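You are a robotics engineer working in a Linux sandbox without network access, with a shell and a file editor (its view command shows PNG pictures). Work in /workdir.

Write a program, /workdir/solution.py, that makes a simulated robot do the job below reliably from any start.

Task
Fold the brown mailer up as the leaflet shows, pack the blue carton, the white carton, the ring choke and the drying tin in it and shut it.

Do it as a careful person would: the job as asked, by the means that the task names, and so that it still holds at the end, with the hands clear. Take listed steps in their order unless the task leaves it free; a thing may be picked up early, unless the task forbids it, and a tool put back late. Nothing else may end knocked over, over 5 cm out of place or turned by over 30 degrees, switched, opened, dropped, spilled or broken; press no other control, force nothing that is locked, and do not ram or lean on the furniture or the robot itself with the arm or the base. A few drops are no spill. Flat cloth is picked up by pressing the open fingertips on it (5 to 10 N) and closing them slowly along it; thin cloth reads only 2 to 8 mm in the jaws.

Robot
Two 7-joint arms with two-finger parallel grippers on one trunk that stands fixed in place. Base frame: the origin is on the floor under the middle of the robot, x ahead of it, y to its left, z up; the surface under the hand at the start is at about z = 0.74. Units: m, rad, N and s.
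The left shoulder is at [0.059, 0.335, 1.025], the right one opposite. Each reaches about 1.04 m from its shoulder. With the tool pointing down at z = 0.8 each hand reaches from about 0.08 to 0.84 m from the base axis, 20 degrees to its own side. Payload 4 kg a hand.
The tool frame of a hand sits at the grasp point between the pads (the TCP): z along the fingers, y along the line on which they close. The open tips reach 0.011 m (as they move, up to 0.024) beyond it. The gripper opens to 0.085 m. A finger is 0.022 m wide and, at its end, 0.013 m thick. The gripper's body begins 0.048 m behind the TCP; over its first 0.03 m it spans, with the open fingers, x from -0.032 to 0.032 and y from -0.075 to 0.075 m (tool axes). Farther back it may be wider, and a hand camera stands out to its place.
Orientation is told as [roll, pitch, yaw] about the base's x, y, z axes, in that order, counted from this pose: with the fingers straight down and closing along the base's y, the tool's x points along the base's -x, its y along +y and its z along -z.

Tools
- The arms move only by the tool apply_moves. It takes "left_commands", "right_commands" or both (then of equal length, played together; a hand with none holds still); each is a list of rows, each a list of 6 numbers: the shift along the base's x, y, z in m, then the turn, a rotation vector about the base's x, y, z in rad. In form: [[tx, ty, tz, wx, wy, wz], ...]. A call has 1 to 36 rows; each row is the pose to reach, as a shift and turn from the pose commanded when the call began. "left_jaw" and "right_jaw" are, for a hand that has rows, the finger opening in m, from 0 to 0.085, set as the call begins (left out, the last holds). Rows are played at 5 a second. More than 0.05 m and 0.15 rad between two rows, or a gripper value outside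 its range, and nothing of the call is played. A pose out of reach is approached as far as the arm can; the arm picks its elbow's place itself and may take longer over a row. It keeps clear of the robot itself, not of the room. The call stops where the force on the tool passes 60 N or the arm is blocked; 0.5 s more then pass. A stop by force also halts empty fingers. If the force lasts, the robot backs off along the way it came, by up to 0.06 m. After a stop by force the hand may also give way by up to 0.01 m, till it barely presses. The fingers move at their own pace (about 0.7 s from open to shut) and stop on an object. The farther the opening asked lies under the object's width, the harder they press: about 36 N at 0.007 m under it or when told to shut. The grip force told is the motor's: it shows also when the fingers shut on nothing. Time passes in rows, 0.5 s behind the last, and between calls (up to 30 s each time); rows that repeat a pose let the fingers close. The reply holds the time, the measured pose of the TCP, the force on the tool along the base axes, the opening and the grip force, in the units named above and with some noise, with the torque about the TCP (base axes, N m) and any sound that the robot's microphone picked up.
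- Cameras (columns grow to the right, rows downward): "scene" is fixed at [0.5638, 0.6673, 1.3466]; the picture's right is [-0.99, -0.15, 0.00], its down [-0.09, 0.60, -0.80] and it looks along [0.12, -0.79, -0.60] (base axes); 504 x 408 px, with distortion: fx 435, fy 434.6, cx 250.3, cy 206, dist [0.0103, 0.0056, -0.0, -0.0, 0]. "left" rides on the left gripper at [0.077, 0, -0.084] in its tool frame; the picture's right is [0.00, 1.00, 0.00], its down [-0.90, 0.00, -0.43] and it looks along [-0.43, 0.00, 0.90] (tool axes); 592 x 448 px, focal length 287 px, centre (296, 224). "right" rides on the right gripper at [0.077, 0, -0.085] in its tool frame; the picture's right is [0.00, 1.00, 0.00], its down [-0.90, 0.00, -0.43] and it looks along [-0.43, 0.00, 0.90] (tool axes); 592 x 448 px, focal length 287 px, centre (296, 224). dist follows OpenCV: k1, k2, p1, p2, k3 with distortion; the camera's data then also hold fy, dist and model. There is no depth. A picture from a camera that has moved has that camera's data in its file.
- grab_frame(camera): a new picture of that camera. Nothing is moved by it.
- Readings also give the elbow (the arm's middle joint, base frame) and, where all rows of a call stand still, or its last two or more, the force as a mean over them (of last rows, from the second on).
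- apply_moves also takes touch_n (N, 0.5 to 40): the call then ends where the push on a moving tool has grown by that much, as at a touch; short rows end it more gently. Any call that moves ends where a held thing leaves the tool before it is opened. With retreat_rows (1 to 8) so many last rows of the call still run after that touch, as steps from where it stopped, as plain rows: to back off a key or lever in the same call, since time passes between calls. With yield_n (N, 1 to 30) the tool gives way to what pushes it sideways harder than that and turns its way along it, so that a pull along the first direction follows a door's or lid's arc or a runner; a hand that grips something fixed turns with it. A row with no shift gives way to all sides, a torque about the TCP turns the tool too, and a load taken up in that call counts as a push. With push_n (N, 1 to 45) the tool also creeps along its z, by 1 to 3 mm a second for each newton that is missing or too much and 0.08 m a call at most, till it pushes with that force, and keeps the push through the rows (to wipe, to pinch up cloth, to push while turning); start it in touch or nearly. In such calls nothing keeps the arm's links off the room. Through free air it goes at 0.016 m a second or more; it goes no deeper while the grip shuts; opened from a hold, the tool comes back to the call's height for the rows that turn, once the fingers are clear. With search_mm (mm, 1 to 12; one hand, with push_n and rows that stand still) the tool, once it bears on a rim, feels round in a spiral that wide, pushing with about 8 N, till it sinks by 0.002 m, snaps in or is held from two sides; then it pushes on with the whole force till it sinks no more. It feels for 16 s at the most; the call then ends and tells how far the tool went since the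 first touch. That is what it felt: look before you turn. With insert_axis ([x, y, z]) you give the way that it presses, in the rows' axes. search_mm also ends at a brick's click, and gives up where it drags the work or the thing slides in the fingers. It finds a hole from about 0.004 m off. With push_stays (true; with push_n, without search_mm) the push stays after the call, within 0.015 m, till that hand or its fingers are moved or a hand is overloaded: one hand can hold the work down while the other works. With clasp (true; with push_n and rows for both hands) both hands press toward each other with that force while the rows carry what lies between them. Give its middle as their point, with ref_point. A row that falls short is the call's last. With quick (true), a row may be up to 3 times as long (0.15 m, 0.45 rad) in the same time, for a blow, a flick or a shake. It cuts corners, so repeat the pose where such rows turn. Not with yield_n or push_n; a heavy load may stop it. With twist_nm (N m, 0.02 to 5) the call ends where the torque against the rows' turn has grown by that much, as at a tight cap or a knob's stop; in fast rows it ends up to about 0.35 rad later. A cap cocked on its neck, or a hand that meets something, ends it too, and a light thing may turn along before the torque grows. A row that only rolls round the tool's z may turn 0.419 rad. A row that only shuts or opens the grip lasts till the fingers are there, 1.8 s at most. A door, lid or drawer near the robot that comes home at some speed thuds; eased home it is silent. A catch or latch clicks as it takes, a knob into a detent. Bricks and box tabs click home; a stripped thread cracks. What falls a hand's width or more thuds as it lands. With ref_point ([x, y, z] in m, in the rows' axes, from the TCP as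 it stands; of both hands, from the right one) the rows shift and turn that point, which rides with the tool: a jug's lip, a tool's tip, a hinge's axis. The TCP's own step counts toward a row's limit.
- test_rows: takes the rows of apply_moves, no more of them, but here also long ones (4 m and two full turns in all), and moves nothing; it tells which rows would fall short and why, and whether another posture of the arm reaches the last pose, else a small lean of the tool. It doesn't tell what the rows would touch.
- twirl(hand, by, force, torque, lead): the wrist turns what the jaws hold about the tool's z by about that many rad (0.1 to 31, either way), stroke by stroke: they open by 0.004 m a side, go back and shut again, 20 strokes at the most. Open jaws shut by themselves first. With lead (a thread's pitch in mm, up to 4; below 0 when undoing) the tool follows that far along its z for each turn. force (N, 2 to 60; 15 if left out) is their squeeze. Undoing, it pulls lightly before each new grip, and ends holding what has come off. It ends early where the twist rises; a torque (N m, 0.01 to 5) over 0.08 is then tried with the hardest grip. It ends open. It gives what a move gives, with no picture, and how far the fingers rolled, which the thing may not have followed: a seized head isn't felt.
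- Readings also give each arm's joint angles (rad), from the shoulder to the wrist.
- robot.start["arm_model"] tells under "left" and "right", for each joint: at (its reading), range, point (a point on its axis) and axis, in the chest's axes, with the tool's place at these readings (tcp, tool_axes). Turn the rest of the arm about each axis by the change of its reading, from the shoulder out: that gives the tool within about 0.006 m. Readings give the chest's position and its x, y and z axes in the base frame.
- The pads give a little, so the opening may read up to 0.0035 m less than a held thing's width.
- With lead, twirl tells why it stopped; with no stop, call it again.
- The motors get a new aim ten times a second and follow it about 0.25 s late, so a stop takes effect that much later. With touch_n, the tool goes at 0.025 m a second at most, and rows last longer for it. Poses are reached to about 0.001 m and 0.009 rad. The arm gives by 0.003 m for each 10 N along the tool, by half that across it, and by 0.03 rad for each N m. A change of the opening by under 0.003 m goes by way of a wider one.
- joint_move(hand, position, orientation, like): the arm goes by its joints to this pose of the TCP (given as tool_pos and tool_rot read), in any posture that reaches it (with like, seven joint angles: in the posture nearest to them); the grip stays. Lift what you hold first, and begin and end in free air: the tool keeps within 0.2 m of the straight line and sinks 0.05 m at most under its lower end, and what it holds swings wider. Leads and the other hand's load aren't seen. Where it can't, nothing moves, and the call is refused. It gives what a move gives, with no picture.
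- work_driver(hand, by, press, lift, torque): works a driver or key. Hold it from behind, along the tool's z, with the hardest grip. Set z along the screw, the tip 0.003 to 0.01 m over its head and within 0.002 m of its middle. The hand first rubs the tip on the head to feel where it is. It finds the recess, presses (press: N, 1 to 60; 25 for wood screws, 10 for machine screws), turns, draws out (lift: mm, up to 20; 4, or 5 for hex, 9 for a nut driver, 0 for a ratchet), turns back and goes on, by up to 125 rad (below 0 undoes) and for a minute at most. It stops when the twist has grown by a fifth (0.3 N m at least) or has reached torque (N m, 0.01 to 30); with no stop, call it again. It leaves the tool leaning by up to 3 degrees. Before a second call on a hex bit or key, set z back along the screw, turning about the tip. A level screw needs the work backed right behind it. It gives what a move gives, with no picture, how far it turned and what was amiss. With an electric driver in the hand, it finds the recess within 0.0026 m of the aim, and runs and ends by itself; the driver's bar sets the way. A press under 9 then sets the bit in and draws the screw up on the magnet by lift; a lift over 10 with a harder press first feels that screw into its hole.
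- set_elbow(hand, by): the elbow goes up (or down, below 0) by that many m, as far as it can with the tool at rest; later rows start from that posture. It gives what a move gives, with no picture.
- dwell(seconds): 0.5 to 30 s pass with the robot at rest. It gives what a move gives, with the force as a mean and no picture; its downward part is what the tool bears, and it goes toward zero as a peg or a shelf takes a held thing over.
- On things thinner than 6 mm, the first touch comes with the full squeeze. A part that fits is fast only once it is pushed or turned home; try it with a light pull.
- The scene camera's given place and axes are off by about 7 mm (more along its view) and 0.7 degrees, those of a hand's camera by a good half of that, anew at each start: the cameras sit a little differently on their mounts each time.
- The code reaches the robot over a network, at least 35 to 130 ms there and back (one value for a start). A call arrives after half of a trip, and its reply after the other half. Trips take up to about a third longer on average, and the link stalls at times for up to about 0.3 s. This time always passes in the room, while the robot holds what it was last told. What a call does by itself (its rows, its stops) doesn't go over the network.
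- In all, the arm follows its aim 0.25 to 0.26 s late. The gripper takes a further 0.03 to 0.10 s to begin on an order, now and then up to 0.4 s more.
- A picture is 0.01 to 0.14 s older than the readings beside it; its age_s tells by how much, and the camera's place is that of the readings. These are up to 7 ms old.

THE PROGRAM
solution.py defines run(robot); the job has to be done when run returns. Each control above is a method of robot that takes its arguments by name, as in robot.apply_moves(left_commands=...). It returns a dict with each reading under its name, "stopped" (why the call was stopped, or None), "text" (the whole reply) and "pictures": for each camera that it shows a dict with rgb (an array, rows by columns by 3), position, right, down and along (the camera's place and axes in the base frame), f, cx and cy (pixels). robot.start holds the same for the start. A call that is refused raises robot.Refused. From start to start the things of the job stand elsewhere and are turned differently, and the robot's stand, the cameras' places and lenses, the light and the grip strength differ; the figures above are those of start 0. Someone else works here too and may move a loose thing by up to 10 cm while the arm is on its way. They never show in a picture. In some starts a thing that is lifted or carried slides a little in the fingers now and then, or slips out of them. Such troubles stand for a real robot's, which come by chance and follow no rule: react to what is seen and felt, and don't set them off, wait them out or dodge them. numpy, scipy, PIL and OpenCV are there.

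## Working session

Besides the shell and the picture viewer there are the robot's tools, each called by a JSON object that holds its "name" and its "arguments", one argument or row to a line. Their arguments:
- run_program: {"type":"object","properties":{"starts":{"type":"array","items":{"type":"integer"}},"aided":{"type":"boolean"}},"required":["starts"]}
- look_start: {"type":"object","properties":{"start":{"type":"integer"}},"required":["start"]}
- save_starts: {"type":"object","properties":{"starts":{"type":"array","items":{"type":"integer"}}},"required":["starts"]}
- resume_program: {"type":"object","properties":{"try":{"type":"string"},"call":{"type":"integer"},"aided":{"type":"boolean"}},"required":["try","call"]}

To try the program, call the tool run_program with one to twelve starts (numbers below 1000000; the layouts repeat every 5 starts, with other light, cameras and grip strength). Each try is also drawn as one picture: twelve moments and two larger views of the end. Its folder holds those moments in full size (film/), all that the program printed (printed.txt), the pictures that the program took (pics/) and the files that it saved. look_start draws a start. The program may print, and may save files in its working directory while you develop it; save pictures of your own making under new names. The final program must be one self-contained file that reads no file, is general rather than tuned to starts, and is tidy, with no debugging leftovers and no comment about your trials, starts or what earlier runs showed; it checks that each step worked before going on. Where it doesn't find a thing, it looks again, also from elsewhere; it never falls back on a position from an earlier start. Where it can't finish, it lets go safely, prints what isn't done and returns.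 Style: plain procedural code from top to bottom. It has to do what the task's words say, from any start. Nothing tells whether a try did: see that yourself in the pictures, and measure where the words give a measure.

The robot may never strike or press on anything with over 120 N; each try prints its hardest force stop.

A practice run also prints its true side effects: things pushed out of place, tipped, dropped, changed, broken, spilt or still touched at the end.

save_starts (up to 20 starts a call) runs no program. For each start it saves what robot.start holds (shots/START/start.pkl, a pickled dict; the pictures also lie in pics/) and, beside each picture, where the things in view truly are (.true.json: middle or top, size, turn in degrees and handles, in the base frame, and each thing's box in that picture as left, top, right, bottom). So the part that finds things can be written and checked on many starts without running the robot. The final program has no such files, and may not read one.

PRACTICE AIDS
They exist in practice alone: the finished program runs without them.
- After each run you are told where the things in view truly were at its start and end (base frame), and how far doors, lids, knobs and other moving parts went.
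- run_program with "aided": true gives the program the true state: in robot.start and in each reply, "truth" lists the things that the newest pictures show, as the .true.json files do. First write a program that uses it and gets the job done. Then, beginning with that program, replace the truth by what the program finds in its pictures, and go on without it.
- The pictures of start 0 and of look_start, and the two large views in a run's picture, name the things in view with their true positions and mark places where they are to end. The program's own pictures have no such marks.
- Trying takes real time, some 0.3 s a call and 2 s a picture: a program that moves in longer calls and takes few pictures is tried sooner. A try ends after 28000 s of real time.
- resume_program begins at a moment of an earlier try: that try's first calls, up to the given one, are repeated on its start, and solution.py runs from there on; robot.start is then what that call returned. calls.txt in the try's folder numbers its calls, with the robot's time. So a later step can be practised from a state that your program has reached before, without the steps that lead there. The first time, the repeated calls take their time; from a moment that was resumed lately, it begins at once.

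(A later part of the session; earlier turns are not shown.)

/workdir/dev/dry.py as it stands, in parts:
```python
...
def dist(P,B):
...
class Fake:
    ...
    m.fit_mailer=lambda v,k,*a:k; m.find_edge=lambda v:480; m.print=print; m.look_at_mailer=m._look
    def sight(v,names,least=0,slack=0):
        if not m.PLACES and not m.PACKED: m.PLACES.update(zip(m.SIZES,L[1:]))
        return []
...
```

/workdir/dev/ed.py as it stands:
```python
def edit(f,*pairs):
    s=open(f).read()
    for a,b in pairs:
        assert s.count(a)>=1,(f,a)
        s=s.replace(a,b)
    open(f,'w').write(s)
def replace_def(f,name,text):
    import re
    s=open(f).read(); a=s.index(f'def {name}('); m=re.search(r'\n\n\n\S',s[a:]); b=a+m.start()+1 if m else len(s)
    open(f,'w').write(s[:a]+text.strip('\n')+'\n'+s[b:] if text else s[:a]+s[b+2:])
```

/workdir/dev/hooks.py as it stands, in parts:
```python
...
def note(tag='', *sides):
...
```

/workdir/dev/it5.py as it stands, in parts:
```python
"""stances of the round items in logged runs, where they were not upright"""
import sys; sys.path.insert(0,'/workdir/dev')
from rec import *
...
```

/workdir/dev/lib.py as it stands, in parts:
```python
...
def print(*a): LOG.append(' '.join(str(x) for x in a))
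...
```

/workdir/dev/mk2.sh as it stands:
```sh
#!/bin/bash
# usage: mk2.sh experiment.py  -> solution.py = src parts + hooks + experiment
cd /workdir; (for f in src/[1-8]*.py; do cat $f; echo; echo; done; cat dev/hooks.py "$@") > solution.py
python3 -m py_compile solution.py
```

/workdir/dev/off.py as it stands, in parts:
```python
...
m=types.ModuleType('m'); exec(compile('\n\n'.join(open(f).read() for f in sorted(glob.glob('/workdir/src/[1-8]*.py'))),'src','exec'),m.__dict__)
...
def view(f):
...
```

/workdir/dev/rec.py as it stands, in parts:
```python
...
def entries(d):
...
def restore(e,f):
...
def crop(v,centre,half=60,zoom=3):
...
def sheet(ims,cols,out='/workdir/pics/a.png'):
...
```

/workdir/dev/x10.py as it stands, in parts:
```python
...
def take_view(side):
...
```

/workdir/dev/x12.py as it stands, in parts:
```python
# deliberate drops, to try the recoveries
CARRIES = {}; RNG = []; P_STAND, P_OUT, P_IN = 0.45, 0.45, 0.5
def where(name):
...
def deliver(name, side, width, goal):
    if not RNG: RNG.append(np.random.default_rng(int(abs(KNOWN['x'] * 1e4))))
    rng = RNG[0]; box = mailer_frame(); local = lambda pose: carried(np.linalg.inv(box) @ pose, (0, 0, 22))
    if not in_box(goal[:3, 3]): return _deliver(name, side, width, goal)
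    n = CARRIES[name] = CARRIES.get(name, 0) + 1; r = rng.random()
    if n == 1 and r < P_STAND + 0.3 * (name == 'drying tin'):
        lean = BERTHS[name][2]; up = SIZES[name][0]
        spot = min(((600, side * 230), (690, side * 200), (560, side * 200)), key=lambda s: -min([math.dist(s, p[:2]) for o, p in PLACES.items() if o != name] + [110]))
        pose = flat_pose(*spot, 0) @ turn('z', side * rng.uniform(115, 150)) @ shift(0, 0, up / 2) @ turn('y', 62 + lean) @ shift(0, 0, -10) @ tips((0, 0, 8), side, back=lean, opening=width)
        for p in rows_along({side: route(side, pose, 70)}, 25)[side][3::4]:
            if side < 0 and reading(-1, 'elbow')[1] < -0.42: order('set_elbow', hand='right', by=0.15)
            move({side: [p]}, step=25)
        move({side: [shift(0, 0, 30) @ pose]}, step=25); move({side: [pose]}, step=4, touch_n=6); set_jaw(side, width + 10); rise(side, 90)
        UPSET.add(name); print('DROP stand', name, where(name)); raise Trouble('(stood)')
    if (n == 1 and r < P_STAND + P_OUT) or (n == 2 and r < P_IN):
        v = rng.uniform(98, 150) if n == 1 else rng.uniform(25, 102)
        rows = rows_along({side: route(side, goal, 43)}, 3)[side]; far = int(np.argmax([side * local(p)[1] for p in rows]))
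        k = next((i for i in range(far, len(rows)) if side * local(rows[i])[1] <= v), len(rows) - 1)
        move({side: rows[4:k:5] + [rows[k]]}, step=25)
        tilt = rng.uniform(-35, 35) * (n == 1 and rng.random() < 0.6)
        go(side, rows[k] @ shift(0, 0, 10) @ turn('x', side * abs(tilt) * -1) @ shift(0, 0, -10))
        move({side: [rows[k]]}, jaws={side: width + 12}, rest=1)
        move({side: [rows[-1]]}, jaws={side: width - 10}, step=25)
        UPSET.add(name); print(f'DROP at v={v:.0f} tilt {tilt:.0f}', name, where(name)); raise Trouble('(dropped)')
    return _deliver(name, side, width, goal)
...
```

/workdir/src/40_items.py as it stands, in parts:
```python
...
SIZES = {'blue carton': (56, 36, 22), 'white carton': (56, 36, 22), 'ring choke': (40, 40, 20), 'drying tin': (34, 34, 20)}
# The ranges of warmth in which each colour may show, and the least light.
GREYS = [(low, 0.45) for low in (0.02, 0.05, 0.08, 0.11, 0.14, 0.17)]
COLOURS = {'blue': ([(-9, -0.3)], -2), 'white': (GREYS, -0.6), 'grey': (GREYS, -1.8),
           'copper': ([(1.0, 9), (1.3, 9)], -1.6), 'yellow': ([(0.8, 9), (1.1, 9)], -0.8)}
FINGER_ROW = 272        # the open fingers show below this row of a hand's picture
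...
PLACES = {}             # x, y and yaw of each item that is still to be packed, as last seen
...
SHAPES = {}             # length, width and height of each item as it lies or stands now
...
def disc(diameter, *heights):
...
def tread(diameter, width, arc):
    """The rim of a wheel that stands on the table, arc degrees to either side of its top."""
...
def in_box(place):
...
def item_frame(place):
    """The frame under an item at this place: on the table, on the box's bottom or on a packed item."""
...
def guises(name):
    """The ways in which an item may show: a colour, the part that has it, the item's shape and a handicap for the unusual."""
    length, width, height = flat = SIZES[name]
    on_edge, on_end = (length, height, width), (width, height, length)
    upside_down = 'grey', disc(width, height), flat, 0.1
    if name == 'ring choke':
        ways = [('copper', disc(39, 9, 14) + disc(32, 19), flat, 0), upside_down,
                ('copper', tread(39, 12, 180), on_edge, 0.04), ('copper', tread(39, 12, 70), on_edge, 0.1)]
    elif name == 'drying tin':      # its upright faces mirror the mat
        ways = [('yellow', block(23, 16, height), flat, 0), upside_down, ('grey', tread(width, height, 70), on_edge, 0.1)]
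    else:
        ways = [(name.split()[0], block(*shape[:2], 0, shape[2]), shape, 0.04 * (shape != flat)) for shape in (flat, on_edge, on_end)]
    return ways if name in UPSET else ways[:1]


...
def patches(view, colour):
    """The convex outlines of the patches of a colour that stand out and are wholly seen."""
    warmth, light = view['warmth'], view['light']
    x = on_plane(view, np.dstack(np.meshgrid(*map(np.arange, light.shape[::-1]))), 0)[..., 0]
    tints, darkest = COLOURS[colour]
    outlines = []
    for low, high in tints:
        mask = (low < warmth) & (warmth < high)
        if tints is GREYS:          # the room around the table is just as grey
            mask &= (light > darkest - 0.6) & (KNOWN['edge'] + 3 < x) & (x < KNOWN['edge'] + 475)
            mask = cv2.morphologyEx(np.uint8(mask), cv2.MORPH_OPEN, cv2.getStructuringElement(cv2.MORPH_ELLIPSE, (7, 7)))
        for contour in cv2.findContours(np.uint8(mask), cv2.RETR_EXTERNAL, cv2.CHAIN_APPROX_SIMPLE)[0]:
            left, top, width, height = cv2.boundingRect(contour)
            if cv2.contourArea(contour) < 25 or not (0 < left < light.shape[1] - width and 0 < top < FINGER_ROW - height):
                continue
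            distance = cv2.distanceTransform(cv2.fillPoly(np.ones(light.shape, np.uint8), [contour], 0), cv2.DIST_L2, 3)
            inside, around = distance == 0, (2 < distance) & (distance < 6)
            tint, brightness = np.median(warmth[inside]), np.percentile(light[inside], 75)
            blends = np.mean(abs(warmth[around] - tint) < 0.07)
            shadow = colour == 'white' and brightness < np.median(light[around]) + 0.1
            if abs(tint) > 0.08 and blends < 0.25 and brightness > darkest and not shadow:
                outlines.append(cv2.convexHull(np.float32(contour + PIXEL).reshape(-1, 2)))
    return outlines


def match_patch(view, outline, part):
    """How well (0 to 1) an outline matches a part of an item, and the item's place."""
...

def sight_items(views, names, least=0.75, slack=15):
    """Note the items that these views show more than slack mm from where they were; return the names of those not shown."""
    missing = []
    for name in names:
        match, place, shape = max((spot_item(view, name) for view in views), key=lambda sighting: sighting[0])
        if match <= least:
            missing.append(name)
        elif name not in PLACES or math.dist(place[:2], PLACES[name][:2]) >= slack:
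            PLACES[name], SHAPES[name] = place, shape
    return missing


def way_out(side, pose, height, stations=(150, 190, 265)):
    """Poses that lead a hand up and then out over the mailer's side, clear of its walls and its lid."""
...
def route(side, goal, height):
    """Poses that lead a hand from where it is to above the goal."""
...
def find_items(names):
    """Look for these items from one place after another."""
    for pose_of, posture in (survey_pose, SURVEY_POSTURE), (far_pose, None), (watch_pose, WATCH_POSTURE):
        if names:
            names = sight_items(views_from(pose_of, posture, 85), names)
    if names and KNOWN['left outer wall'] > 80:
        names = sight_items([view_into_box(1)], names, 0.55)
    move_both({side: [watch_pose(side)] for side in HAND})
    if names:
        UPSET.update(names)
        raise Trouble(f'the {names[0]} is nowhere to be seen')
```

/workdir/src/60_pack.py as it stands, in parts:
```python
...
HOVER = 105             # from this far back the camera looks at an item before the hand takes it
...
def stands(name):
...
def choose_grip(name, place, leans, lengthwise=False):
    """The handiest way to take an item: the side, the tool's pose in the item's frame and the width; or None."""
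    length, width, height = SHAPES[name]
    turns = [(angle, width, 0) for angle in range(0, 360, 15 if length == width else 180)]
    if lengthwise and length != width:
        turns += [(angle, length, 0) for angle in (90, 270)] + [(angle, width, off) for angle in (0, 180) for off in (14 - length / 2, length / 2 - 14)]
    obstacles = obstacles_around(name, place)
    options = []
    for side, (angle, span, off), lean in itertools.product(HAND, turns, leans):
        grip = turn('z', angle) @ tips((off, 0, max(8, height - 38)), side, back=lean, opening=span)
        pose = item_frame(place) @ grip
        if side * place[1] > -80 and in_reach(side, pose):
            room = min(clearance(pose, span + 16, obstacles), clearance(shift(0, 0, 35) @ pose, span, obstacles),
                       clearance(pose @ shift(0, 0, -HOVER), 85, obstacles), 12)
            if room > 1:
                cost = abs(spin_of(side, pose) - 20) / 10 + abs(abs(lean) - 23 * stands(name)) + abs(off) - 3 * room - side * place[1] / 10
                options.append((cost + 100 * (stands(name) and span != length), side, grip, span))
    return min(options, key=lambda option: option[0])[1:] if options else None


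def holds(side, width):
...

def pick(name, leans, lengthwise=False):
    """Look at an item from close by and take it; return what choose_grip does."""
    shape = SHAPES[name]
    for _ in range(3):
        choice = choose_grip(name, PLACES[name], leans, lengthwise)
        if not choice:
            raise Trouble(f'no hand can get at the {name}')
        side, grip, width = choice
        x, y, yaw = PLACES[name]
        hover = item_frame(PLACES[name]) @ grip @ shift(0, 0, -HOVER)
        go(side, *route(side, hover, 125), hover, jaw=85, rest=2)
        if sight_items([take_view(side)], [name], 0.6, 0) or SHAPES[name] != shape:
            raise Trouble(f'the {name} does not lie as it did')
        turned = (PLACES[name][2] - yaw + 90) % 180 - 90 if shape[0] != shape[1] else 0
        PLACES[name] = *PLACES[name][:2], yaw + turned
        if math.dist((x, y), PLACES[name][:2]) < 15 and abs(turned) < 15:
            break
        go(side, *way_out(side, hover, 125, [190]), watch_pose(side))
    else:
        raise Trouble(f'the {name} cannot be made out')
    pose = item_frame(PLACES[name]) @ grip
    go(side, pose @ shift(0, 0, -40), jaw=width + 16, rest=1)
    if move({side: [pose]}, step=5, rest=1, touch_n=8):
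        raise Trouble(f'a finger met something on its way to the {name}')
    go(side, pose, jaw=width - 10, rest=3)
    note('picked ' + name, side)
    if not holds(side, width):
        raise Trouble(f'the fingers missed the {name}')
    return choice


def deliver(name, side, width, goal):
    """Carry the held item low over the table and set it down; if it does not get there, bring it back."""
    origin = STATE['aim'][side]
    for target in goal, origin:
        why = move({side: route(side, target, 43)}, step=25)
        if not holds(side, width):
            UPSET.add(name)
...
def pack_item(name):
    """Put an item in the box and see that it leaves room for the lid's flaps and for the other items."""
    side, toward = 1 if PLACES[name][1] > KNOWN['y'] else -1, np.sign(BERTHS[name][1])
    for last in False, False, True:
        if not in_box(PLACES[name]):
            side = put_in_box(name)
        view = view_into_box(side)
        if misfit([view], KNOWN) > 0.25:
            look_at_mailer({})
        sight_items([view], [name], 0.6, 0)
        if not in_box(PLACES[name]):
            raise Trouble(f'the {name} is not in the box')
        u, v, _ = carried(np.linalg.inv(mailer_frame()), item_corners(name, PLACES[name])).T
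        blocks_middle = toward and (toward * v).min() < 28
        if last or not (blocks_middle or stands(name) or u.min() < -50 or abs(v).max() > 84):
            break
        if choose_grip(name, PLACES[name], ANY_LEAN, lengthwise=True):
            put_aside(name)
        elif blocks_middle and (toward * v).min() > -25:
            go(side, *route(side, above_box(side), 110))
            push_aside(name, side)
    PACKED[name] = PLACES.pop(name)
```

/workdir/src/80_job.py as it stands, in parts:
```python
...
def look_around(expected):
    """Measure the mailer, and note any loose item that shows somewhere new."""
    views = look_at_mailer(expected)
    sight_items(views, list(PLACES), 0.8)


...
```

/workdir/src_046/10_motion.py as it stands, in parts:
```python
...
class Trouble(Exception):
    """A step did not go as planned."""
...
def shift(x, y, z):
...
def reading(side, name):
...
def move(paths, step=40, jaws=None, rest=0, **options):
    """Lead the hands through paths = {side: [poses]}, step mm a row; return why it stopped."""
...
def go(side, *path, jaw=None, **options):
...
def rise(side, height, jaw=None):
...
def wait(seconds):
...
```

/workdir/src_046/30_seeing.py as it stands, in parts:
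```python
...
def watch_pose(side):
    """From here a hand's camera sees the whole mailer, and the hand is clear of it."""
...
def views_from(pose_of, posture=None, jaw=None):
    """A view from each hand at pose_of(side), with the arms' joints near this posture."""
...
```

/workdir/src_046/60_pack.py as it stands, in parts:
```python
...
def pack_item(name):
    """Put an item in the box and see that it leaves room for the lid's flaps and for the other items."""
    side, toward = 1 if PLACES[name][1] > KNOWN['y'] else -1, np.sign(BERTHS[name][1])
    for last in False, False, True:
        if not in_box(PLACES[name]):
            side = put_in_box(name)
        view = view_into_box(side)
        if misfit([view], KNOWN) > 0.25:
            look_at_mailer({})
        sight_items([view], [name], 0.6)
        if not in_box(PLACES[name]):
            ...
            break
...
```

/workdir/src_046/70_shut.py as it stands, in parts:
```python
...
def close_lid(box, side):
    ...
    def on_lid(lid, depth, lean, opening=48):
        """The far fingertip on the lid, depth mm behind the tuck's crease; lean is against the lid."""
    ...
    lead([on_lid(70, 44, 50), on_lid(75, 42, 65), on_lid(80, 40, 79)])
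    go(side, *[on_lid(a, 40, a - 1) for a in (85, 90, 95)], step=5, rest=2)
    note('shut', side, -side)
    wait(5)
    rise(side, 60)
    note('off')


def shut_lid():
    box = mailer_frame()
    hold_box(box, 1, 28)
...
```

View /workdir/pics/a.png

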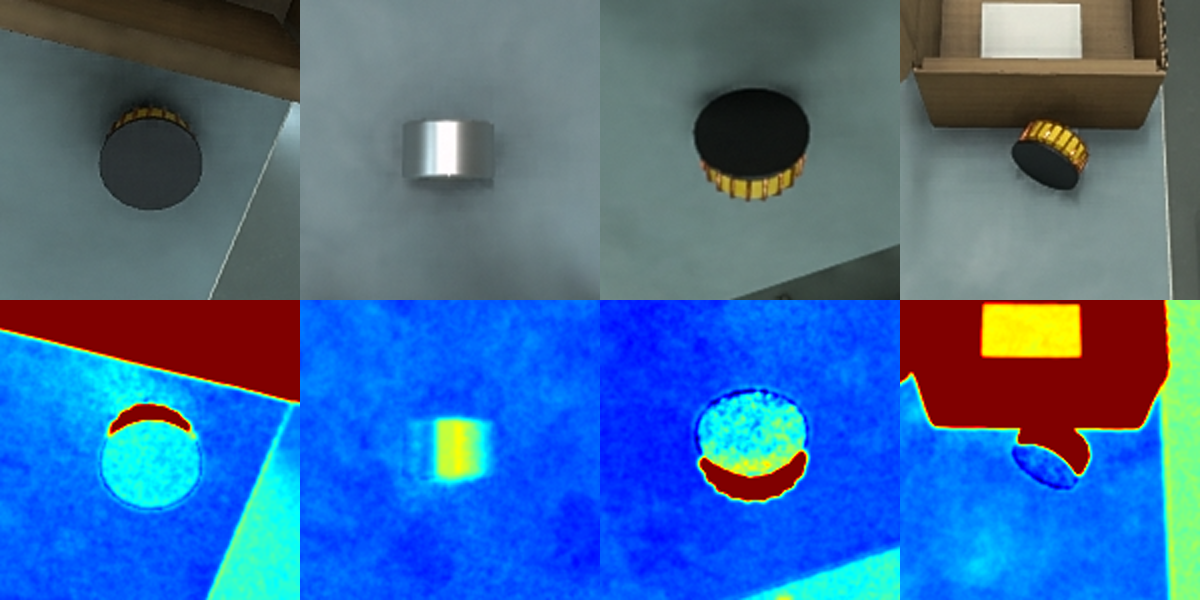

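```bash
cd /workdir && cat > /tmp/e.py <<'E'
import sys; sys.path.insert(0,'dev')
from ed import *
f='src/40_items.py'
edit(f,('''# The ranges of warmth in which each colour may show, and the least light.
GREYS = [(low, 0.45) for low in (0.02, 0.05, 0.08, 0.11, 0.14, 0.17)]
COLOURS = {'blue': ([(-9, -0.3)], -2), 'white': (GREYS, -0.6), 'grey': (GREYS, -1.8),
''','''# The ranges of warmth (for black: of shade) in which each colour may show, and the least light.
GREYS = [(low, 0.45) for low in (0.02, 0.05, 0.08, 0.11, 0.14, 0.17)]
BLACKS = [(low, 9) for low in (0.15, 0.25, 0.35, 0.5)]
COLOURS = {'blue': ([(-9, -0.3)], -2), 'white': (GREYS, -0.6), 'grey': (GREYS, -1.8), 'black': (BLACKS, -3),
'''),
('''    upside_down = 'grey', disc(width, height), flat, 0.1
''',''),
('''flat, 0), upside_down,
''','''flat, 0), ('black', disc(width, 17, height), flat, 0.1),
'''),
('''flat, 0), upside_down, ('grey', tread(''','''flat, 0), ('grey', disc(width, height), flat, 0.1),
                ('grey', tread('''),
('''    warmth, light = view['warmth'], view['light']
''','''    light = view['light']
    warmth = -light / 2 * (view['warmth'] < 0.45) if colour == 'black' else view['warmth']
'''),
('''        if tints is GREYS:          # the room''','''        if tints in (GREYS, BLACKS):        # the room'''),
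('''            names = sight_items(views_from(pose_of, posture, 85), names)
''','''            names = sight_items(views_from(pose_of, posture, 85), names)
'''),
('least=0.75, slack=15','least=0.75, slack=0'),
)
f='src/60_pack.py'
replace_def(f,'pick','''
def pick(name, leans, lengthwise=False):
    """Look at an item from close by and take it; return what choose_grip does."""
    shape, confirmed = SHAPES[name], False
    for _ in range(4):
        choice = choose_grip(name, PLACES[name], leans, lengthwise)
        if not choice:
            raise Trouble(f'no hand can get at the {name}')
        side, grip, width = choice
        x, y, yaw = PLACES[name]
        hover = item_frame(PLACES[name]) @ grip @ shift(0, 0, -HOVER)
        go(side, *route(side, hover, 125), hover, jaw=85, rest=2)
        if confirmed:
            break
        doubtful = sight_items([take_view(side)], [name], 0.6 if in_box(PLACES[name]) else 0.7) or SHAPES[name] != shape
        turned = (PLACES[name][2] - yaw + 90) % 180 - 90 if shape[0] != shape[1] else 0
        PLACES[name] = *PLACES[name][:2], yaw + turned
        if not doubtful and math.dist((x, y), PLACES[name][:2]) < 15 and abs(turned) < 15:
            break
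        go(side, *way_out(side, hover, 125, [190]), watch_pose(side))
        if doubtful:        # then the view from higher up decides
            find_items([name])
            if SHAPES[name] != shape:
                raise Trouble(f'the {name} does not lie as it did')
            confirmed = math.dist((x, y), PLACES[name][:2]) < 8
    else:
        raise Trouble(f'the {name} cannot be made out')
    pose = item_frame(PLACES[name]) @ grip
    go(side, pose @ shift(0, 0, -40), jaw=width + 16, rest=1)
    if move({side: [pose]}, step=5, rest=1, touch_n=8):
        raise Trouble(f'a finger met something on its way to the {name}')
    go(side, pose, jaw=width - 10, rest=3)
    note('picked ' + name, side)
    if not holds(side, width):
        raise Trouble(f'the fingers missed the {name}')
    return choice
''')
edit(f,('''    turns = [(angle, width, 0) for angle in range(0, 360, 15 if length == width else 180)]
    if lengthwise and length != width:
        turns += [(angle, length, 0) for angle in (90, 270)] + [(angle, width, off) for angle in (0, 180) for off in (14 - length / 2, length / 2 - 14)]
''','''    turns = [(angle, width, 0) for angle in (0, 180)]
    if 'carton' not in name:
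        turns += [(angle, length, 0) for angle in range(0, 360, 15)]
    elif lengthwise:
        turns += [(angle, length, 0) for angle in (90, 270)] + [(angle, width, off) for angle in (0, 180) for off in (14 - length / 2, length / 2 - 14)]
'''),
('''                options.append((cost + 100 * (stands(name) and span != length), side, grip, span))
''','''                if stands(name):        # best by its ends, so that it can be tipped; a wheel taken askew swings round
                    cost += 100 if span != length else 150 * (angle % 180 != 90)
                options.append((cost, side, grip, span))
'''),
("sight_items([view], [name], 0.6, 0)","sight_items([view], [name], 0.6)"))
edit('src/80_job.py',("sight_items(views, list(PLACES), 0.8)","sight_items(views, list(PLACES), 0.8, 15)"))
edit('src/70_shut.py',('''    go(side, *[on_lid(a, 40, a - 1) for a in (85, 90, 95)], step=5, rest=2)
    note('shut', side, -side)
    wait(5)
    rise(side, 60)
    note('off')
''','''    go(side, *[on_lid(a, 40, a - 1) for a in (85, 90, 95)], step=5, rest=2)
    note('shut', side, -side)
    wait(5)
    resists = reading(side, 'force')[2] > 10.5
    rise(side, 60)
    note('off')
    if resists:
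        raise Trouble('something keeps the lid from going home')
'''))
E
python3 /tmp/e.py; time OMP_NUM_THREADS=1 python3 -W ignore dev/it5.py runs/05[23]_start* | grep "ring\|dry" | cut -c1-200; grep -n "mean" dev/hooks.py | head -3; cat dev/hooks.py
```

```text
start66 ('drying tin', 90): 77 85 78! 79 78! 85 78! 80 77 83 76 86 79! 86
start68 ('ring choke', 90): 81 77 80 78 82 77 82 76 82 79 81 75 80 73
start69 ('ring choke', 90): 80 74 72 83
start69 ('drying tin', 180): 82 84 85
start70 ('ring choke', 90): 70 85 82 92 91 91
start70 ('drying tin', 90): 73!(e306) 80 73 85!(e14) 82!(e12) 65(e15) 64(e17) 65(e17)
start71 ('ring choke', 90): 85 86 87
start71 ('drying tin', 90): 69(e278) 82 71(e278) 72(e277) 78 78 74(e276) 81 71(e277) 72(e277) 84 72(e278) 72(e277) 82 71(e277) 73(e277) 81 60(e8) 70(e278) 79 72(e278)
start72 ('ring choke', 90): 78 71 78 71 79 72!(e14) 80 71!(e13) 79 71 78 72 79 73
start73 ('ring choke', 90): 82 74 83 79 55!(e254) 80 78 81 76 83 78 82 79 82 78
start74 ('ring choke', 90): 81 79
start74 ('ring choke', 180): 57!(e32) 85 64 84
start74 ('drying tin', 90): 84!(e230) 75(e234) 79 78
start75 ('ring choke', 90): 81 75 76 92!(e7) 83 92 79 77 79
start75 ('drying tin', 90): 64!(e247) 62!(e247) 79 63
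start76 ('ring choke', 90): 81 74 69 79 76(e12) 76(e13) 76(e13)
start76 ('drying tin', 90): 67!(e311) 62!(e311) 79 63 58 67!(e311) 59(e262) 63!(e311) 79 59 67!(e311) 64!(e311) 79 58 66!(e311) 64!(e311) 81 59 67!(e311) 65!(e311) 82 58 67!(e311) 63!(e312) 80 58
start77 ('ring choke', 90): 77 84 79 85 76 85 78 85 77 84 77 84 77 84
start78 ('ring choke', 90): 83 73
start78 ('drying tin', 90): 66(e261) 82 78
start79 ('ring choke', 180): 62(e10) 83 65(e9) 80 65(e10) 78 59(e9) 64(e10) 79 68(e6) 82 56 77 82 85 65(e10) 80
start80 ('ring choke', 90): 79 75
start80 ('drying tin', 90): 79 64! 78 64 79 70 66
start81 ('ring choke', 90): 80 87!(e8) 80 84 79 87!(e7) 78 85 80 86!(e8) 80 84 80 87!(e7)
start83 ('drying tin', 90): 57(e602)
30:BASEKEYS = {'stopped', 'text', 'time', 'truth', 'pictures', 'chest position', 'chest axes', 'arm_model'} | {h + '_' + k for h in ('left', 'right') for k in ('tool_pos', 'tool_rot', 'force', 'torque', 'gripper_width', 'grasp_force', 'joint angles', 'elbow', 'mean force')}
36:            odd = [f'{a}: {str(v)[:90]}' for a, v in r.items() if a not in BASEKEYS and not any(x in a for x in ('allow a turn', 'so far', 'mean force', 'stopped in', 'still pressing', 'taken'))]


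# ---- dev hooks
import builtins
LOG = []
def print(*a): LOG.append(' '.join(str(x) for x in a))
def short(n): return ''.join(w[0] for w in n[13:].split()).upper()
TR = {}; SHOW = ''
def absorb(r):
    if 'truth' in r:
        TR.clear()
        for t in r['truth']: TR[short(t['name']) if 'now' in t else t['name']] = t
def ang(n): return TR[n]['now'] if n in TR else None
def true_frame():
    t = TR['brown mailer']; return flat_pose(t['centre'][0] * 1000, t['centre'][1] * 1000, t['yaw'] + 90)
def note(tag='', *sides):
    r = STATE['reply']; absorb(r); B = STATE.get('B', np.eye(4)); m = TR.get('brown mailer')
    s = f"[{STATE['robot'].n}] {r['time']:.0f}s {tag}"
    for side in sides:
        p = (np.linalg.inv(B) @ measured(side) @ shift(0, 0, finger_length(gap(side))))[:3, 3]
        h = HAND[side]; F = r[h + '_force']
        s += f" | {h[0]} {np.round(p).astype(int).tolist()} F{np.round(F, 1).tolist()} w{gap(side):.1f} e{r[h + '_elbow'][1]:.2f}"
    s += ' | ' + ' '.join(sorted(f"{k}={t['now']:.1f}" for k, t in TR.items() if 'now' in t and abs(t['now']) > 1.5 and (k.startswith(tuple(x for x in SHOW if x != 'L')) or k in SHOW or not SHOW)))
    if m: s += f" M{[round(c * 1000) for c in m['centre']]} y{m['yaw'] + 90:.0f} t{m['tilt']}"
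    print(s)
def snap(*cams):
    for c in cams:
        r = STATE['robot'].grab_frame(camera=c); absorb(r)
        if 'truth' in r: STATE['reply'] = dict(STATE['reply'], truth=r['truth'])
BASEKEYS = {'stopped', 'text', 'time', 'truth', 'pictures', 'chest position', 'chest axes', 'arm_model'} | {h + '_' + k for h in ('left', 'right') for k in ('tool_pos', 'tool_rot', 'force', 'torque', 'gripper_width', 'grasp_force', 'joint angles', 'elbow', 'mean force')}
class Spy:
    def __init__(s, robot): s.r = robot; s.start = robot.start; s.Refused = robot.Refused; s.n = 0
    def __getattr__(s, name):
        def f(**k):
            r = getattr(s.r, name)(**k); s.n += 1; absorb(r)
            odd = [f'{a}: {str(v)[:90]}' for a, v in r.items() if a not in BASEKEYS and not any(x in a for x in ('allow a turn', 'so far', 'mean force', 'stopped in', 'still pressing', 'taken'))]
            odd += [l[:100] for l in r.get('text', '').split('\n') if any(w in l.lower() for w in ('click', 'sound', 'thud', 'heard', 'crack'))]
            if odd or r.get('stopped'): print(f'   !{s.n}', name, (r.get('stopped') or '')[:130], *odd)
            if 'right_elbow' in r and name != 'grab_frame':
                if (r['right_elbow'][1] < -0.52 and 'right_commands' in k) or name == 'set_elbow': print(f'   !{s.n}', name, r['right_elbow'])
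                for h in ('left', 'right'):
                    q = np.array(r[h + '_joint angles']); m = np.minimum(q - [-3.054, -2.199, -3.054, 0.035, -3.054, -2.042, -3.054], [3.054, 2.199, 3.054, 2.531, 3.054, 2.042, 3.054] - q)
                    if m.min() < 0.04 and h + '_commands' in k: print(f'   !{s.n} limit', h, m.argmin() + 1)
            return r
        return f
_run = run
def run(robot):
    try:
        robot = Spy(robot); absorb(robot.start); main(robot)
    except Exception as e:
        import traceback; print(traceback.format_exc()[-900:])
    finally:
        open('log.txt', 'w').write('\n'.join(LOG) + '\n')
        builtins.print('\n'.join(l[:110] for l in LOG if l.startswith(('Trying', 'Not done', 'The mailer', 'Traceback', 'MOVED')))[-900:])
def main(robot): _run(robot)
real	1m57.917s
user	3m13.710s
sys	0m8.585s
```

```bash
cd /workdir && cat > /tmp/a.py <<'E'
import sys; sys.path.insert(0,'/workdir/dev')
from rec import *
ims=[]; ws=[]
for s,name,calls in ((79,'ring choke',(391,394,397,410)),):
    E=entries(f'runs/053_start{s}')
    for e,f in E:
        if e['call']+(e['side']==1 and 0) in calls or e['call']+1 in calls:
            if e['side']!=1: continue
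            v=restore(e,f); t=e['truth'].get(name); c=1000*np.array(t['centre']); ims.append(crop(v,c,50,3))
            out=[]
            for col in 'grey','black':
                for part in m.disc(40,20),m.disc(40,17,20):
                    R=sorted([m.match_patch(v,o,part) for o in m.patches(v,col)],key=lambda r:-r[0])[:1]
                    out+=[f'{col}{len(part)} {q:.2f} e{np.hypot(p[0]-c[0],p[1]-c[1]):.0f}' for q,p in R]
            print(s,e['call'],out)
            v['rgb']=cv2.applyColorMap(np.uint8(np.clip((-v['light']/2+0.1)/0.8,0,1)*255),cv2.COLORMAP_JET)[...,::-1].copy(); ws.append(crop(v,c,50,3))
sheet(ims+ws,len(ims))
E
python3 -W ignore /tmp/a.py
```

```text
79 390 ['grey18 0.94 e2', 'grey36 0.96 e2', 'black18 0.70 e11', 'black36 0.72 e10']
79 393 ['grey18 0.96 e2', 'grey36 0.96 e2', 'black18 0.91 e1', 'black36 0.93 e1']
79 397 ['grey18 0.00 e108', 'grey36 0.00 e109', 'black18 0.60 e19', 'black36 0.61 e18']
79 410 ['grey18 0.00 e109', 'grey36 0.00 e109', 'black18 0.61 e10', 'black36 0.63 e7']
```

View /workdir/pics/a.png

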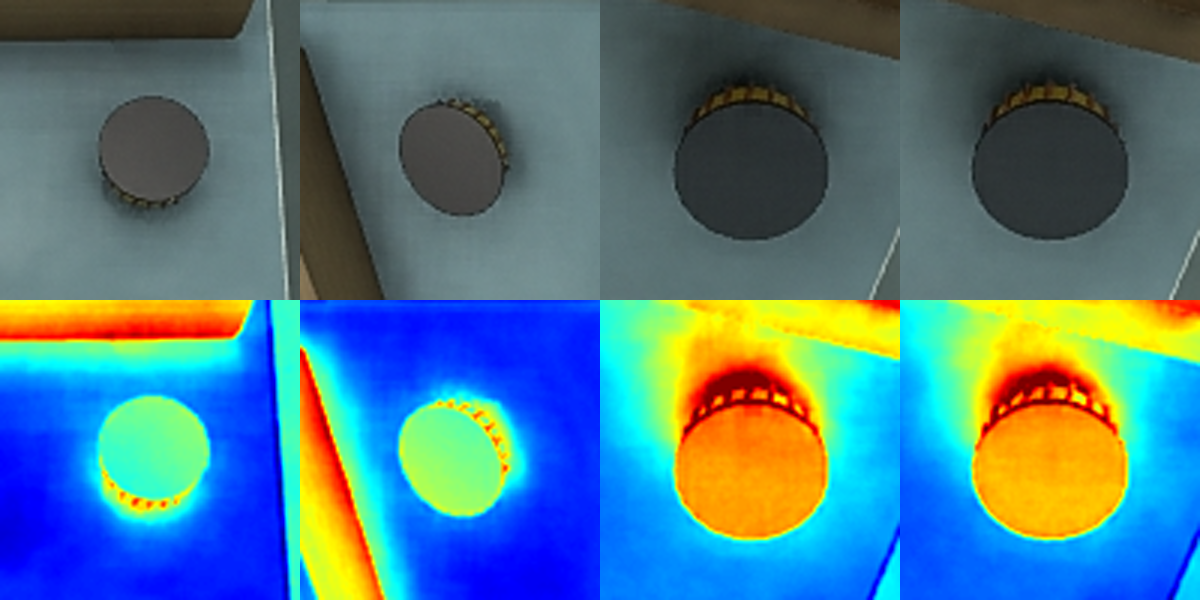

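```bash
cd /workdir && cat > /tmp/e.py <<'E'
import sys; sys.path.insert(0,'dev')
from ed import *
f='src/40_items.py'
edit(f,(" (for black: of shade)",""),("BLACKS = [(low, 9) for low in (0.15, 0.25, 0.35, 0.5)]\n",""),(" 'black': (BLACKS, -3),",""),
("('black', disc(width, 17, height), flat, 0.1)","upside_down"),("""('grey', disc(width, height), flat, 0.1),
                ('grey', tread(""","upside_down, ('grey', tread("),
("    if name == 'ring choke':\n","    upside_down = 'grey', disc(width, height), flat, 0.1\n    if name == 'ring choke':\n"),
('''    light = view['light']
    warmth = -light / 2 * (view['warmth'] < 0.45) if colour == 'black' else view['warmth']
''','''    warmth, light = view['warmth'], view['light']
'''),("        if tints in (GREYS, BLACKS):        # the room","        if tints is GREYS:          # the room"))
edit('dev/dry.py',("def sight(v,names,least=0,slack=0)","def sight(v,names,least=0,slack=0)"))
E
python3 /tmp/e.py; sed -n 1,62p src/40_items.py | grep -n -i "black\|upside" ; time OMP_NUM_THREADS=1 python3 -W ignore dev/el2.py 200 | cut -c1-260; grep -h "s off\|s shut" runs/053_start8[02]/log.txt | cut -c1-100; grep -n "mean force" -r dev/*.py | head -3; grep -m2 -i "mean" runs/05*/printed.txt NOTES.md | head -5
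```

```text
50:    upside_down = 'grey', disc(width, height), flat, 0.1
52:        ways = [('copper', disc(39, 9, 14) + disc(32, 19), flat, 0), upside_down,
55:        ways = [('yellow', block(23, 16, height), flat, 0), upside_down, ('grey', tread(width, height, 70), on_edge, 0.1)]
low [-0.542 -0.519 -0.494 -0.487 -0.487 -0.487] moves [  0  67 120  13]
-0.51 9 {4} blue carton (36, 22, 56) [648.0, -411.0, 126.0]  [ 655. -405.][-0.3 -0.2 -0.9]s144->[ 638. -420.][ 0.4  0.  -0.9]s174 [ 640. -415.][ 0.  -0.2 -1. ]s84->[558. -29.][ 0.2 -0.  -1. ]s1
-0.49 6 {6} white carton (36, 22, 56) [622.0, -385.0, 106.0]  [ 630. -382.][-0.4 -0.1 -0.9]s164->[ 620. -378.][ 0.1 -0.4 -0.9]s254 [ 625. -379.][-0.2 -0.1 -1. ]s164->[559.  21.][ 0.2 -0.  -1. ]s1
[598] 1268s shut | r [-37, -9, 63] F[-1.0, -2.5, 12.3] w49.5 e-0.14 | l [-11, 103, 56] F[-4.5, 4.8, 
[601] 1276s off | FW=87.4 L=85.0 LBE=90.0 LFE=90.2 LIW=86.1 LLW=89.5 LOW=90.4 LWT=93.2 RWT=92.2 TF=9
[400] 886s shut | r [-39, -10, 58] F[0.2, -0.2, 6.2] w48.0 e-0.14 | l [-11, 101, 57] F[-1.6, 1.1, 28
[402] 893s off | FW=87.1 L=91.0 LBE=89.7 LFE=89.7 LIW=85.9 LLW=89.9 LOW=90.2 LWT=93.3 RWT=92.0 TF=88
dev/dry.py:33:            r.update({h+'_tool_pos':s.P[h][0],h+'_tool_rot':Rot.from_matrix(s.P[h][1]@R0).as_euler('xyz'),h+'_force':[0,0,0],h+'_mean force':[0,0,0],h+'_torque':[0,0,0],h+'_gripper_width':s.w[h]/1000,h+'_joint angles':s.q[h],h+'_grasp_force':0,h+'_elbow':fk(h,s.q[h],True)[2][3]})
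dev/hooks.py:30:BASEKEYS = {'stopped', 'text', 'time', 'truth', 'pictures', 'chest position', 'chest axes', 'arm_model'} | {h + '_' + k for h in ('left', 'right') for k in ('tool_pos', 'tool_rot', 'force', 'torque', 'gripper_width', 'grasp_force', 'joint angles', 'elbow', 'mean force')}
dev/hooks.py:36:            odd = [f'{a}: {str(v)[:90]}' for a, v in r.items() if a not in BASEKEYS and not any(x in a for x in ('allow a turn', 'so far', 'mean force', 'stopped in', 'still pressing', 'taken'))]
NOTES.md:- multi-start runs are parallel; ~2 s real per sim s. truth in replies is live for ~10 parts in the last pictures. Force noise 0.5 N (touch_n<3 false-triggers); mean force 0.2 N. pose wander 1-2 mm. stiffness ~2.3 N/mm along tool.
real	1m43.112s
user	3m17.048s
sys	0m0.422s
```

```bash
cd /workdir && python3 - <<'E'
import glob,re,collections
R=collections.defaultdict(list)
for f in sorted(glob.glob('runs/0[45]*/log.txt')):
    L=[l for l in open(f).read().split('\n') if not l.startswith('   !')]
    for a,b in zip(L,L[1:]):
        if 'picked' in b and 'see' in a and 'tilt' not in a: R[re.search(r'picked (\w+)',b).group(1)].append(float(re.search(r' (0\.\d+|1\.00) ',a).group(1)))
for k,v in R.items(): print(k,len(v),sorted(v)[:8])
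E
cat >> dev/x12.py <<'E'
_shut = shut_lid
def shut_lid():
    _shut(); CARRIES['lid'] = CARRIES.get('lid', 0) + 1
    if CARRIES['lid'] == 1 and AGAIN_LID: raise Trouble('(lid again)')
E
sed -i 's/P_STAND, P_OUT, P_IN = 0.45, 0.45, 0.5/P_STAND, P_OUT, P_IN, AGAIN_LID = 0.2, 0.7, 0.3, True/; s/ + 0.3 \* (name == .drying tin.)/ * (side > 0 or name == "drying tin")/' dev/x12.py; sed -i 's/r < P_STAND + P_OUT/r < P_STAND + P_OUT/' dev/x12.py; grep -n "P_STAND" dev/x12.py; bash dev/mk2.sh dev/x10.py dev/x12.py; python3 -c "
import re;s=open('solution.py').read();print(len(s))"
```

```text
ring 67 [0.87, 0.87, 0.88, 0.88, 0.89, 0.89, 0.89, 0.89]
white 78 [0.94, 0.94, 0.95, 0.96, 0.96, 0.96, 0.96, 0.96]
blue 72 [0.95, 0.95, 0.95, 0.95, 0.95, 0.95, 0.95, 0.95]
drying 39 [0.9, 0.9, 0.91, 0.91, 0.91, 0.91, 0.91, 0.91]
2:CARRIES = {}; RNG = []; P_STAND, P_OUT, P_IN, AGAIN_LID = 0.2, 0.7, 0.3, True
13:    if n == 1 and r < P_STAND * (side > 0 or name == "drying tin"):
22:    if (n == 1 and r < P_STAND + P_OUT) or (n == 2 and r < P_IN):
74127
```

{"name": "run_program", "arguments": {
  "starts": [84,85,86,87,88,89,90,91,92,93],
  "aided": true
}}

```text
start 84: the program ran to its end; ended at 1081 s after 516 calls; force stops 0; side effects: none; picture: runs/054_start84/film.png
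truly, at the start (base frame, m): brown mailer middle [0.623, -0.051, 0.741], turned -75.0 degrees; blue carton middle [0.657, -0.328, 0.751], turned -86.0 degrees; brown mailer inside top [0.627, -0.05, 0.743], turned -75.0 degrees; white carton middle [0.665, 0.294, 0.751], turned -85.0 degrees; ring choke middle [0.595, 0.332, 0.75], turned -82.0 degrees; drying tin middle [0.754, -0.322, 0.75], turned -123.0 degrees; brown mailer right front ear middle [0.572, -0.191, 0.741], turned to -0.0 degrees (shut 90.0, open 0.0); brown mailer front wall middle [0.538, -0.074, 0.741], turned to 0.0 degrees (shut 90.0, open 0.0); brown mailer right outer wall middle [0.657, -0.174, 0.741], turned to -0.0 degrees (shut 90.0, open 0.0); brown mailer left inner wall middle [0.572, 0.134, 0.741], turned to 0.0 degrees (shut 90.0, open 0.0); brown mailer right wall top middle [0.666, -0.205, 0.741], turned to 0.0 degrees (shut 90.0, open 0.0); brown mailer right inner wall middle [0.674, -0.235, 0.741], turned to 0.0 degrees (shut 90.0, open 0.0); brown mailer left wall top middle [0.58, 0.103, 0.741], turned to 0.0 degrees (shut 90.0, open 0.0); brown mailer left outer wall middle [0.589, 0.072, 0.741], turned to -0.0 degrees (shut 90.0, open 0.0); brown mailer left front ear middle [0.507, 0.043, 0.741], turned to -0.0 degrees (shut 90.0, open 0.0); brown mailer left back ear middle [0.674, 0.089, 0.741], turned to 0.0 degrees (shut 90.0, open 0.0)
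truly, at the end (base frame, m): brown mailer left wall top middle [0.557, 0.086, 0.799], turned to 93.1 degrees (shut 90.0, open 0.0); brown mailer right wall top middle [0.554, -0.105, 0.799], turned to 92.6 degrees (shut 90.0, open 0.0); brown mailer left outer wall middle [0.557, 0.089, 0.771], turned to 89.5 degrees (shut 90.0, open 0.0); brown mailer right outer wall middle [0.554, -0.108, 0.771], turned to 89.5 degrees (shut 90.0, open 0.0); brown mailer left lid wing middle [0.556, 0.078, 0.776], turned to 88.9 degrees (shut 90.0, open 0.0); brown mailer left inner wall middle [0.557, 0.082, 0.771], turned to 86.2 degrees (shut 90.0, open 0.0); brown mailer right lid wing middle [0.554, -0.097, 0.776], turned to 88.9 degrees (shut 90.0, open 0.0); brown mailer right inner wall middle [0.554, -0.101, 0.771], turned to 86.7 degrees (shut 90.0, open 0.0); brown mailer lid middle [0.555, -0.009, 0.797], turned to 91.0 degrees (shut 90.0, open 0.0); brown mailer back wall middle [0.613, -0.01, 0.771], turned to 91.3 degrees (shut 90.0, open 0.0); brown mailer tuck flap middle [0.499, -0.009, 0.769], turned to 88.5 degrees (shut 90.0, open 0.0); brown mailer front wall middle [0.495, -0.008, 0.77], turned to 87.7 degrees (shut 90.0, open 0.0)
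truly, parts that move: brown mailer right front ear turns from 90 (shut) to 0 (open) degrees: -0 at the start, -0 to 162.2 on the way, 89.5 at the end; brown mailer front wall turns from 90 (shut) to 0 (open) degrees: 0 at the start, -3.5 to 123.1 on the way, 87.7 at the end; brown mailer right outer wall turns from 90 (shut) to 0 (open) degrees: -0 at the start, -0 to 90.5 on the way, 89.5 at the end; brown mailer left inner wall turns from 90 (shut) to 0 (open) degrees: 0 at the start, 0 to 99.7 on the way, 86.2 at the end; brown mailer right wall top turns from 90 (shut) to 0 (open) degrees: 0 at the start, 0 to 99 on the way, 92.6 at the end; brown mailer right inner wall turns from 90 (shut) to 0 (open) degrees: 0 at the start, -0.1 to 109.5 on the way, 86.7 at the end; brown mailer left wall top turns from 90 (shut) to 0 (open) degrees: 0 at the start, -0.2 to 98.7 on the way, 93.1 at the end; brown mailer left outer wall turns from 90 (shut) to 0 (open) degrees: -0 at the start, -0.1 to 90.5 on the way, 89.5 at the end
Trying to pack the blue carton: the fingers missed the blue carton.
Trying to pack the white carton: (stood).
Trying to pack the ring choke: (stood).
Trying to pack the drying tin: (dropped).
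Trying to shut the lid: (lid again).
The mailer is folded, packed and shut.

start 85: the program ran to its end; ended at 999 s after 486 calls; force stops 0; side effects: none; picture: runs/054_start85/film.png
truly, at the start (base frame, m): brown mailer middle [0.61, -0.042, 0.741], turned -94.0 degrees; blue carton middle [0.639, -0.344, 0.751], turned -59.0 degrees; brown mailer inside top [0.614, -0.042, 0.743], turned -94.0 degrees; white carton middle [0.701, 0.284, 0.751], turned -94.0 degrees; ring choke middle [0.54, 0.217, 0.75], turned -106.0 degrees; drying tin middle [0.724, -0.274, 0.75], turned -81.0 degrees; brown mailer right inner wall middle [0.596, -0.233, 0.741], turned to 0.0 degrees (shut 90.0, open 0.0); brown mailer right wall top middle [0.598, -0.201, 0.741], turned to 0.0 degrees (shut 90.0, open 0.0); brown mailer right outer wall middle [0.6, -0.169, 0.741], turned to -0.0 degrees (shut 90.0, open 0.0); brown mailer right front ear middle [0.514, -0.156, 0.741], turned to -0.0 degrees (shut 90.0, open 0.0); brown mailer right back ear middle [0.687, -0.169, 0.741], turned to 0.0 degrees (shut 90.0, open 0.0); brown mailer left front ear middle [0.532, 0.085, 0.741], turned to -0.0 degrees (shut 90.0, open 0.0); brown mailer left inner wall middle [0.624, 0.149, 0.741], turned to 0.0 degrees (shut 90.0, open 0.0); brown mailer left wall top middle [0.621, 0.118, 0.741], turned to 0.0 degrees (shut 90.0, open 0.0); brown mailer left outer wall middle [0.619, 0.085, 0.741], turned to -0.0 degrees (shut 90.0, open 0.0); brown mailer right lid wing middle [0.777, -0.163, 0.741], turned to 0.0 degrees (shut 90.0, open 0.0)
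truly, at the end (base frame, m): brown mailer middle [0.557, -0.001, 0.741], turned -89.0 degrees; blue carton middle [0.561, -0.058, 0.754], turned 6.0 degrees; brown mailer inside top [0.561, -0.001, 0.743], turned -89.0 degrees; white carton middle [0.563, 0.057, 0.754], turned 179.0 degrees; ring choke middle [0.627, 0.305, 0.759], turned -80.0 degrees; drying tin middle [0.724, -0.274, 0.75], turned -81.0 degrees; brown mailer right lid wing middle [0.619, -0.108, 0.858], turned to 0.0 degrees (shut 90.0, open 0.0); brown mailer left lid wing middle [0.616, 0.108, 0.858], turned to 0.8 degrees (shut 90.0, open 0.0); brown mailer right wall top middle [0.558, -0.096, 0.799], turned to 92.8 degrees (shut 90.0, open 0.0); brown mailer left wall top middle [0.555, 0.094, 0.799], turned to 93.3 degrees (shut 90.0, open 0.0); brown mailer right outer wall middle [0.558, -0.1, 0.771], turned to 89.5 degrees (shut 90.0, open 0.0); brown mailer left outer wall middle [0.555, 0.098, 0.771], turned to 89.5 degrees (shut 90.0, open 0.0); brown mailer right inner wall middle [0.558, -0.092, 0.771], turned to 86.5 degrees (shut 90.0, open 0.0); brown mailer left back ear middle [0.589, 0.095, 0.77], turned to 89.5 degrees (shut 90.0, open 0.0); brown mailer left inner wall middle [0.555, 0.09, 0.771], turned to 86.0 degrees (shut 90.0, open 0.0); brown mailer right front ear middle [0.524, -0.097, 0.77], turned to 89.5 degrees (shut 90.0, open 0.0)
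truly, parts that move: brown mailer right inner wall turns from 90 (shut) to 0 (open) degrees: 0 at the start, -0.1 to 109.7 on the way, 86.5 at the end; brown mailer right wall top turns from 90 (shut) to 0 (open) degrees: 0 at the start, 0 to 99 on the way, 92.8 at the end; brown mailer right outer wall turns from 90 (shut) to 0 (open) degrees: -0 at the start, -0 to 90.5 on the way, 89.5 at the end; brown mailer right front ear turns from 90 (shut) to 0 (open) degrees: -0 at the start, -0 to 158.7 on the way, 89.5 at the end; brown mailer right back ear turns from 90 (shut) to 0 (open) degrees: 0 at the start, -1.3 to 153.6 on the way, 89.5 at the end; brown mailer left front ear turns from 90 (shut) to 0 (open) degrees: -0 at the start, -0 to 157.9 on the way, 89.5 at the end; brown mailer left inner wall turns from 90 (shut) to 0 (open) degrees: 0 at the start, 0 to 107.2 on the way, 86 at the end; brown mailer left wall top turns from 90 (shut) to 0 (open) degrees: 0 at the start, -0.1 to 98.6 on the way, 93.3 at the end
Trying to pack the blue carton: (dropped).
Trying to pack the white carton: the fingers missed the white carton.
Trying to pack the white carton: (dropped).
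Trying to pack the ring choke: (dropped).
Trying to pack the ring choke: the ring choke is nowhere to be seen.
Trying to pack the ring choke: the ring choke is nowhere to be seen.
Trying to pack the ring choke: the ring choke is nowhere to be seen.
Trying to pack the ring choke: no hand can get at the ring choke.
Trying to pack the ring choke: the ring choke is nowhere to be seen.
Trying to pack the ring choke: the ring choke is nowhere to be seen.
Trying to pack the ring choke: the ring choke is nowhere to be seen.
Not done: pack the ring choke, pack the drying tin, fold in the right wing, fold in the left wing, shut the li

start 86: the program ran to its end; ended at 1173 s after 532 calls; force stops 0; side effects: none; picture: runs/054_start86/film.png
truly, at the start (base frame, m): brown mailer middle [0.608, -0.044, 0.741], turned -81.0 degrees; blue carton middle [0.581, -0.362, 0.751], turned -110.0 degrees; brown mailer inside top [0.612, -0.043, 0.743], turned -81.0 degrees; white carton middle [0.77, 0.188, 0.751], turned -76.0 degrees; ring choke middle [0.559, 0.285, 0.75], turned -83.0 degrees; drying tin middle [0.793, -0.295, 0.75], turned -68.0 degrees; brown mailer left inner wall middle [0.576, 0.145, 0.741], turned to 0.0 degrees (shut 90.0, open 0.0); brown mailer left wall top middle [0.582, 0.114, 0.741], turned to 0.0 degrees (shut 90.0, open 0.0); brown mailer left front ear middle [0.502, 0.061, 0.741], turned to -0.0 degrees (shut 90.0, open 0.0); brown mailer left outer wall middle [0.587, 0.082, 0.741], turned to -0.0 degrees (shut 90.0, open 0.0); brown mailer left back ear middle [0.673, 0.09, 0.741], turned to 0.0 degrees (shut 90.0, open 0.0); brown mailer right front ear middle [0.542, -0.178, 0.741], turned to -0.0 degrees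 (shut 90.0, open 0.0); brown mailer front wall middle [0.521, -0.058, 0.741], turned to 0.0 degrees (shut 90.0, open 0.0); brown mailer right inner wall middle [0.639, -0.233, 0.741], turned to 0.0 degrees (shut 90.0, open 0.0); brown mailer right wall top middle [0.634, -0.202, 0.741], turned to 0.0 degrees (shut 90.0, open 0.0); brown mailer back wall middle [0.695, -0.029, 0.741], turned to -0.0 degrees (shut 90.0, open 0.0)
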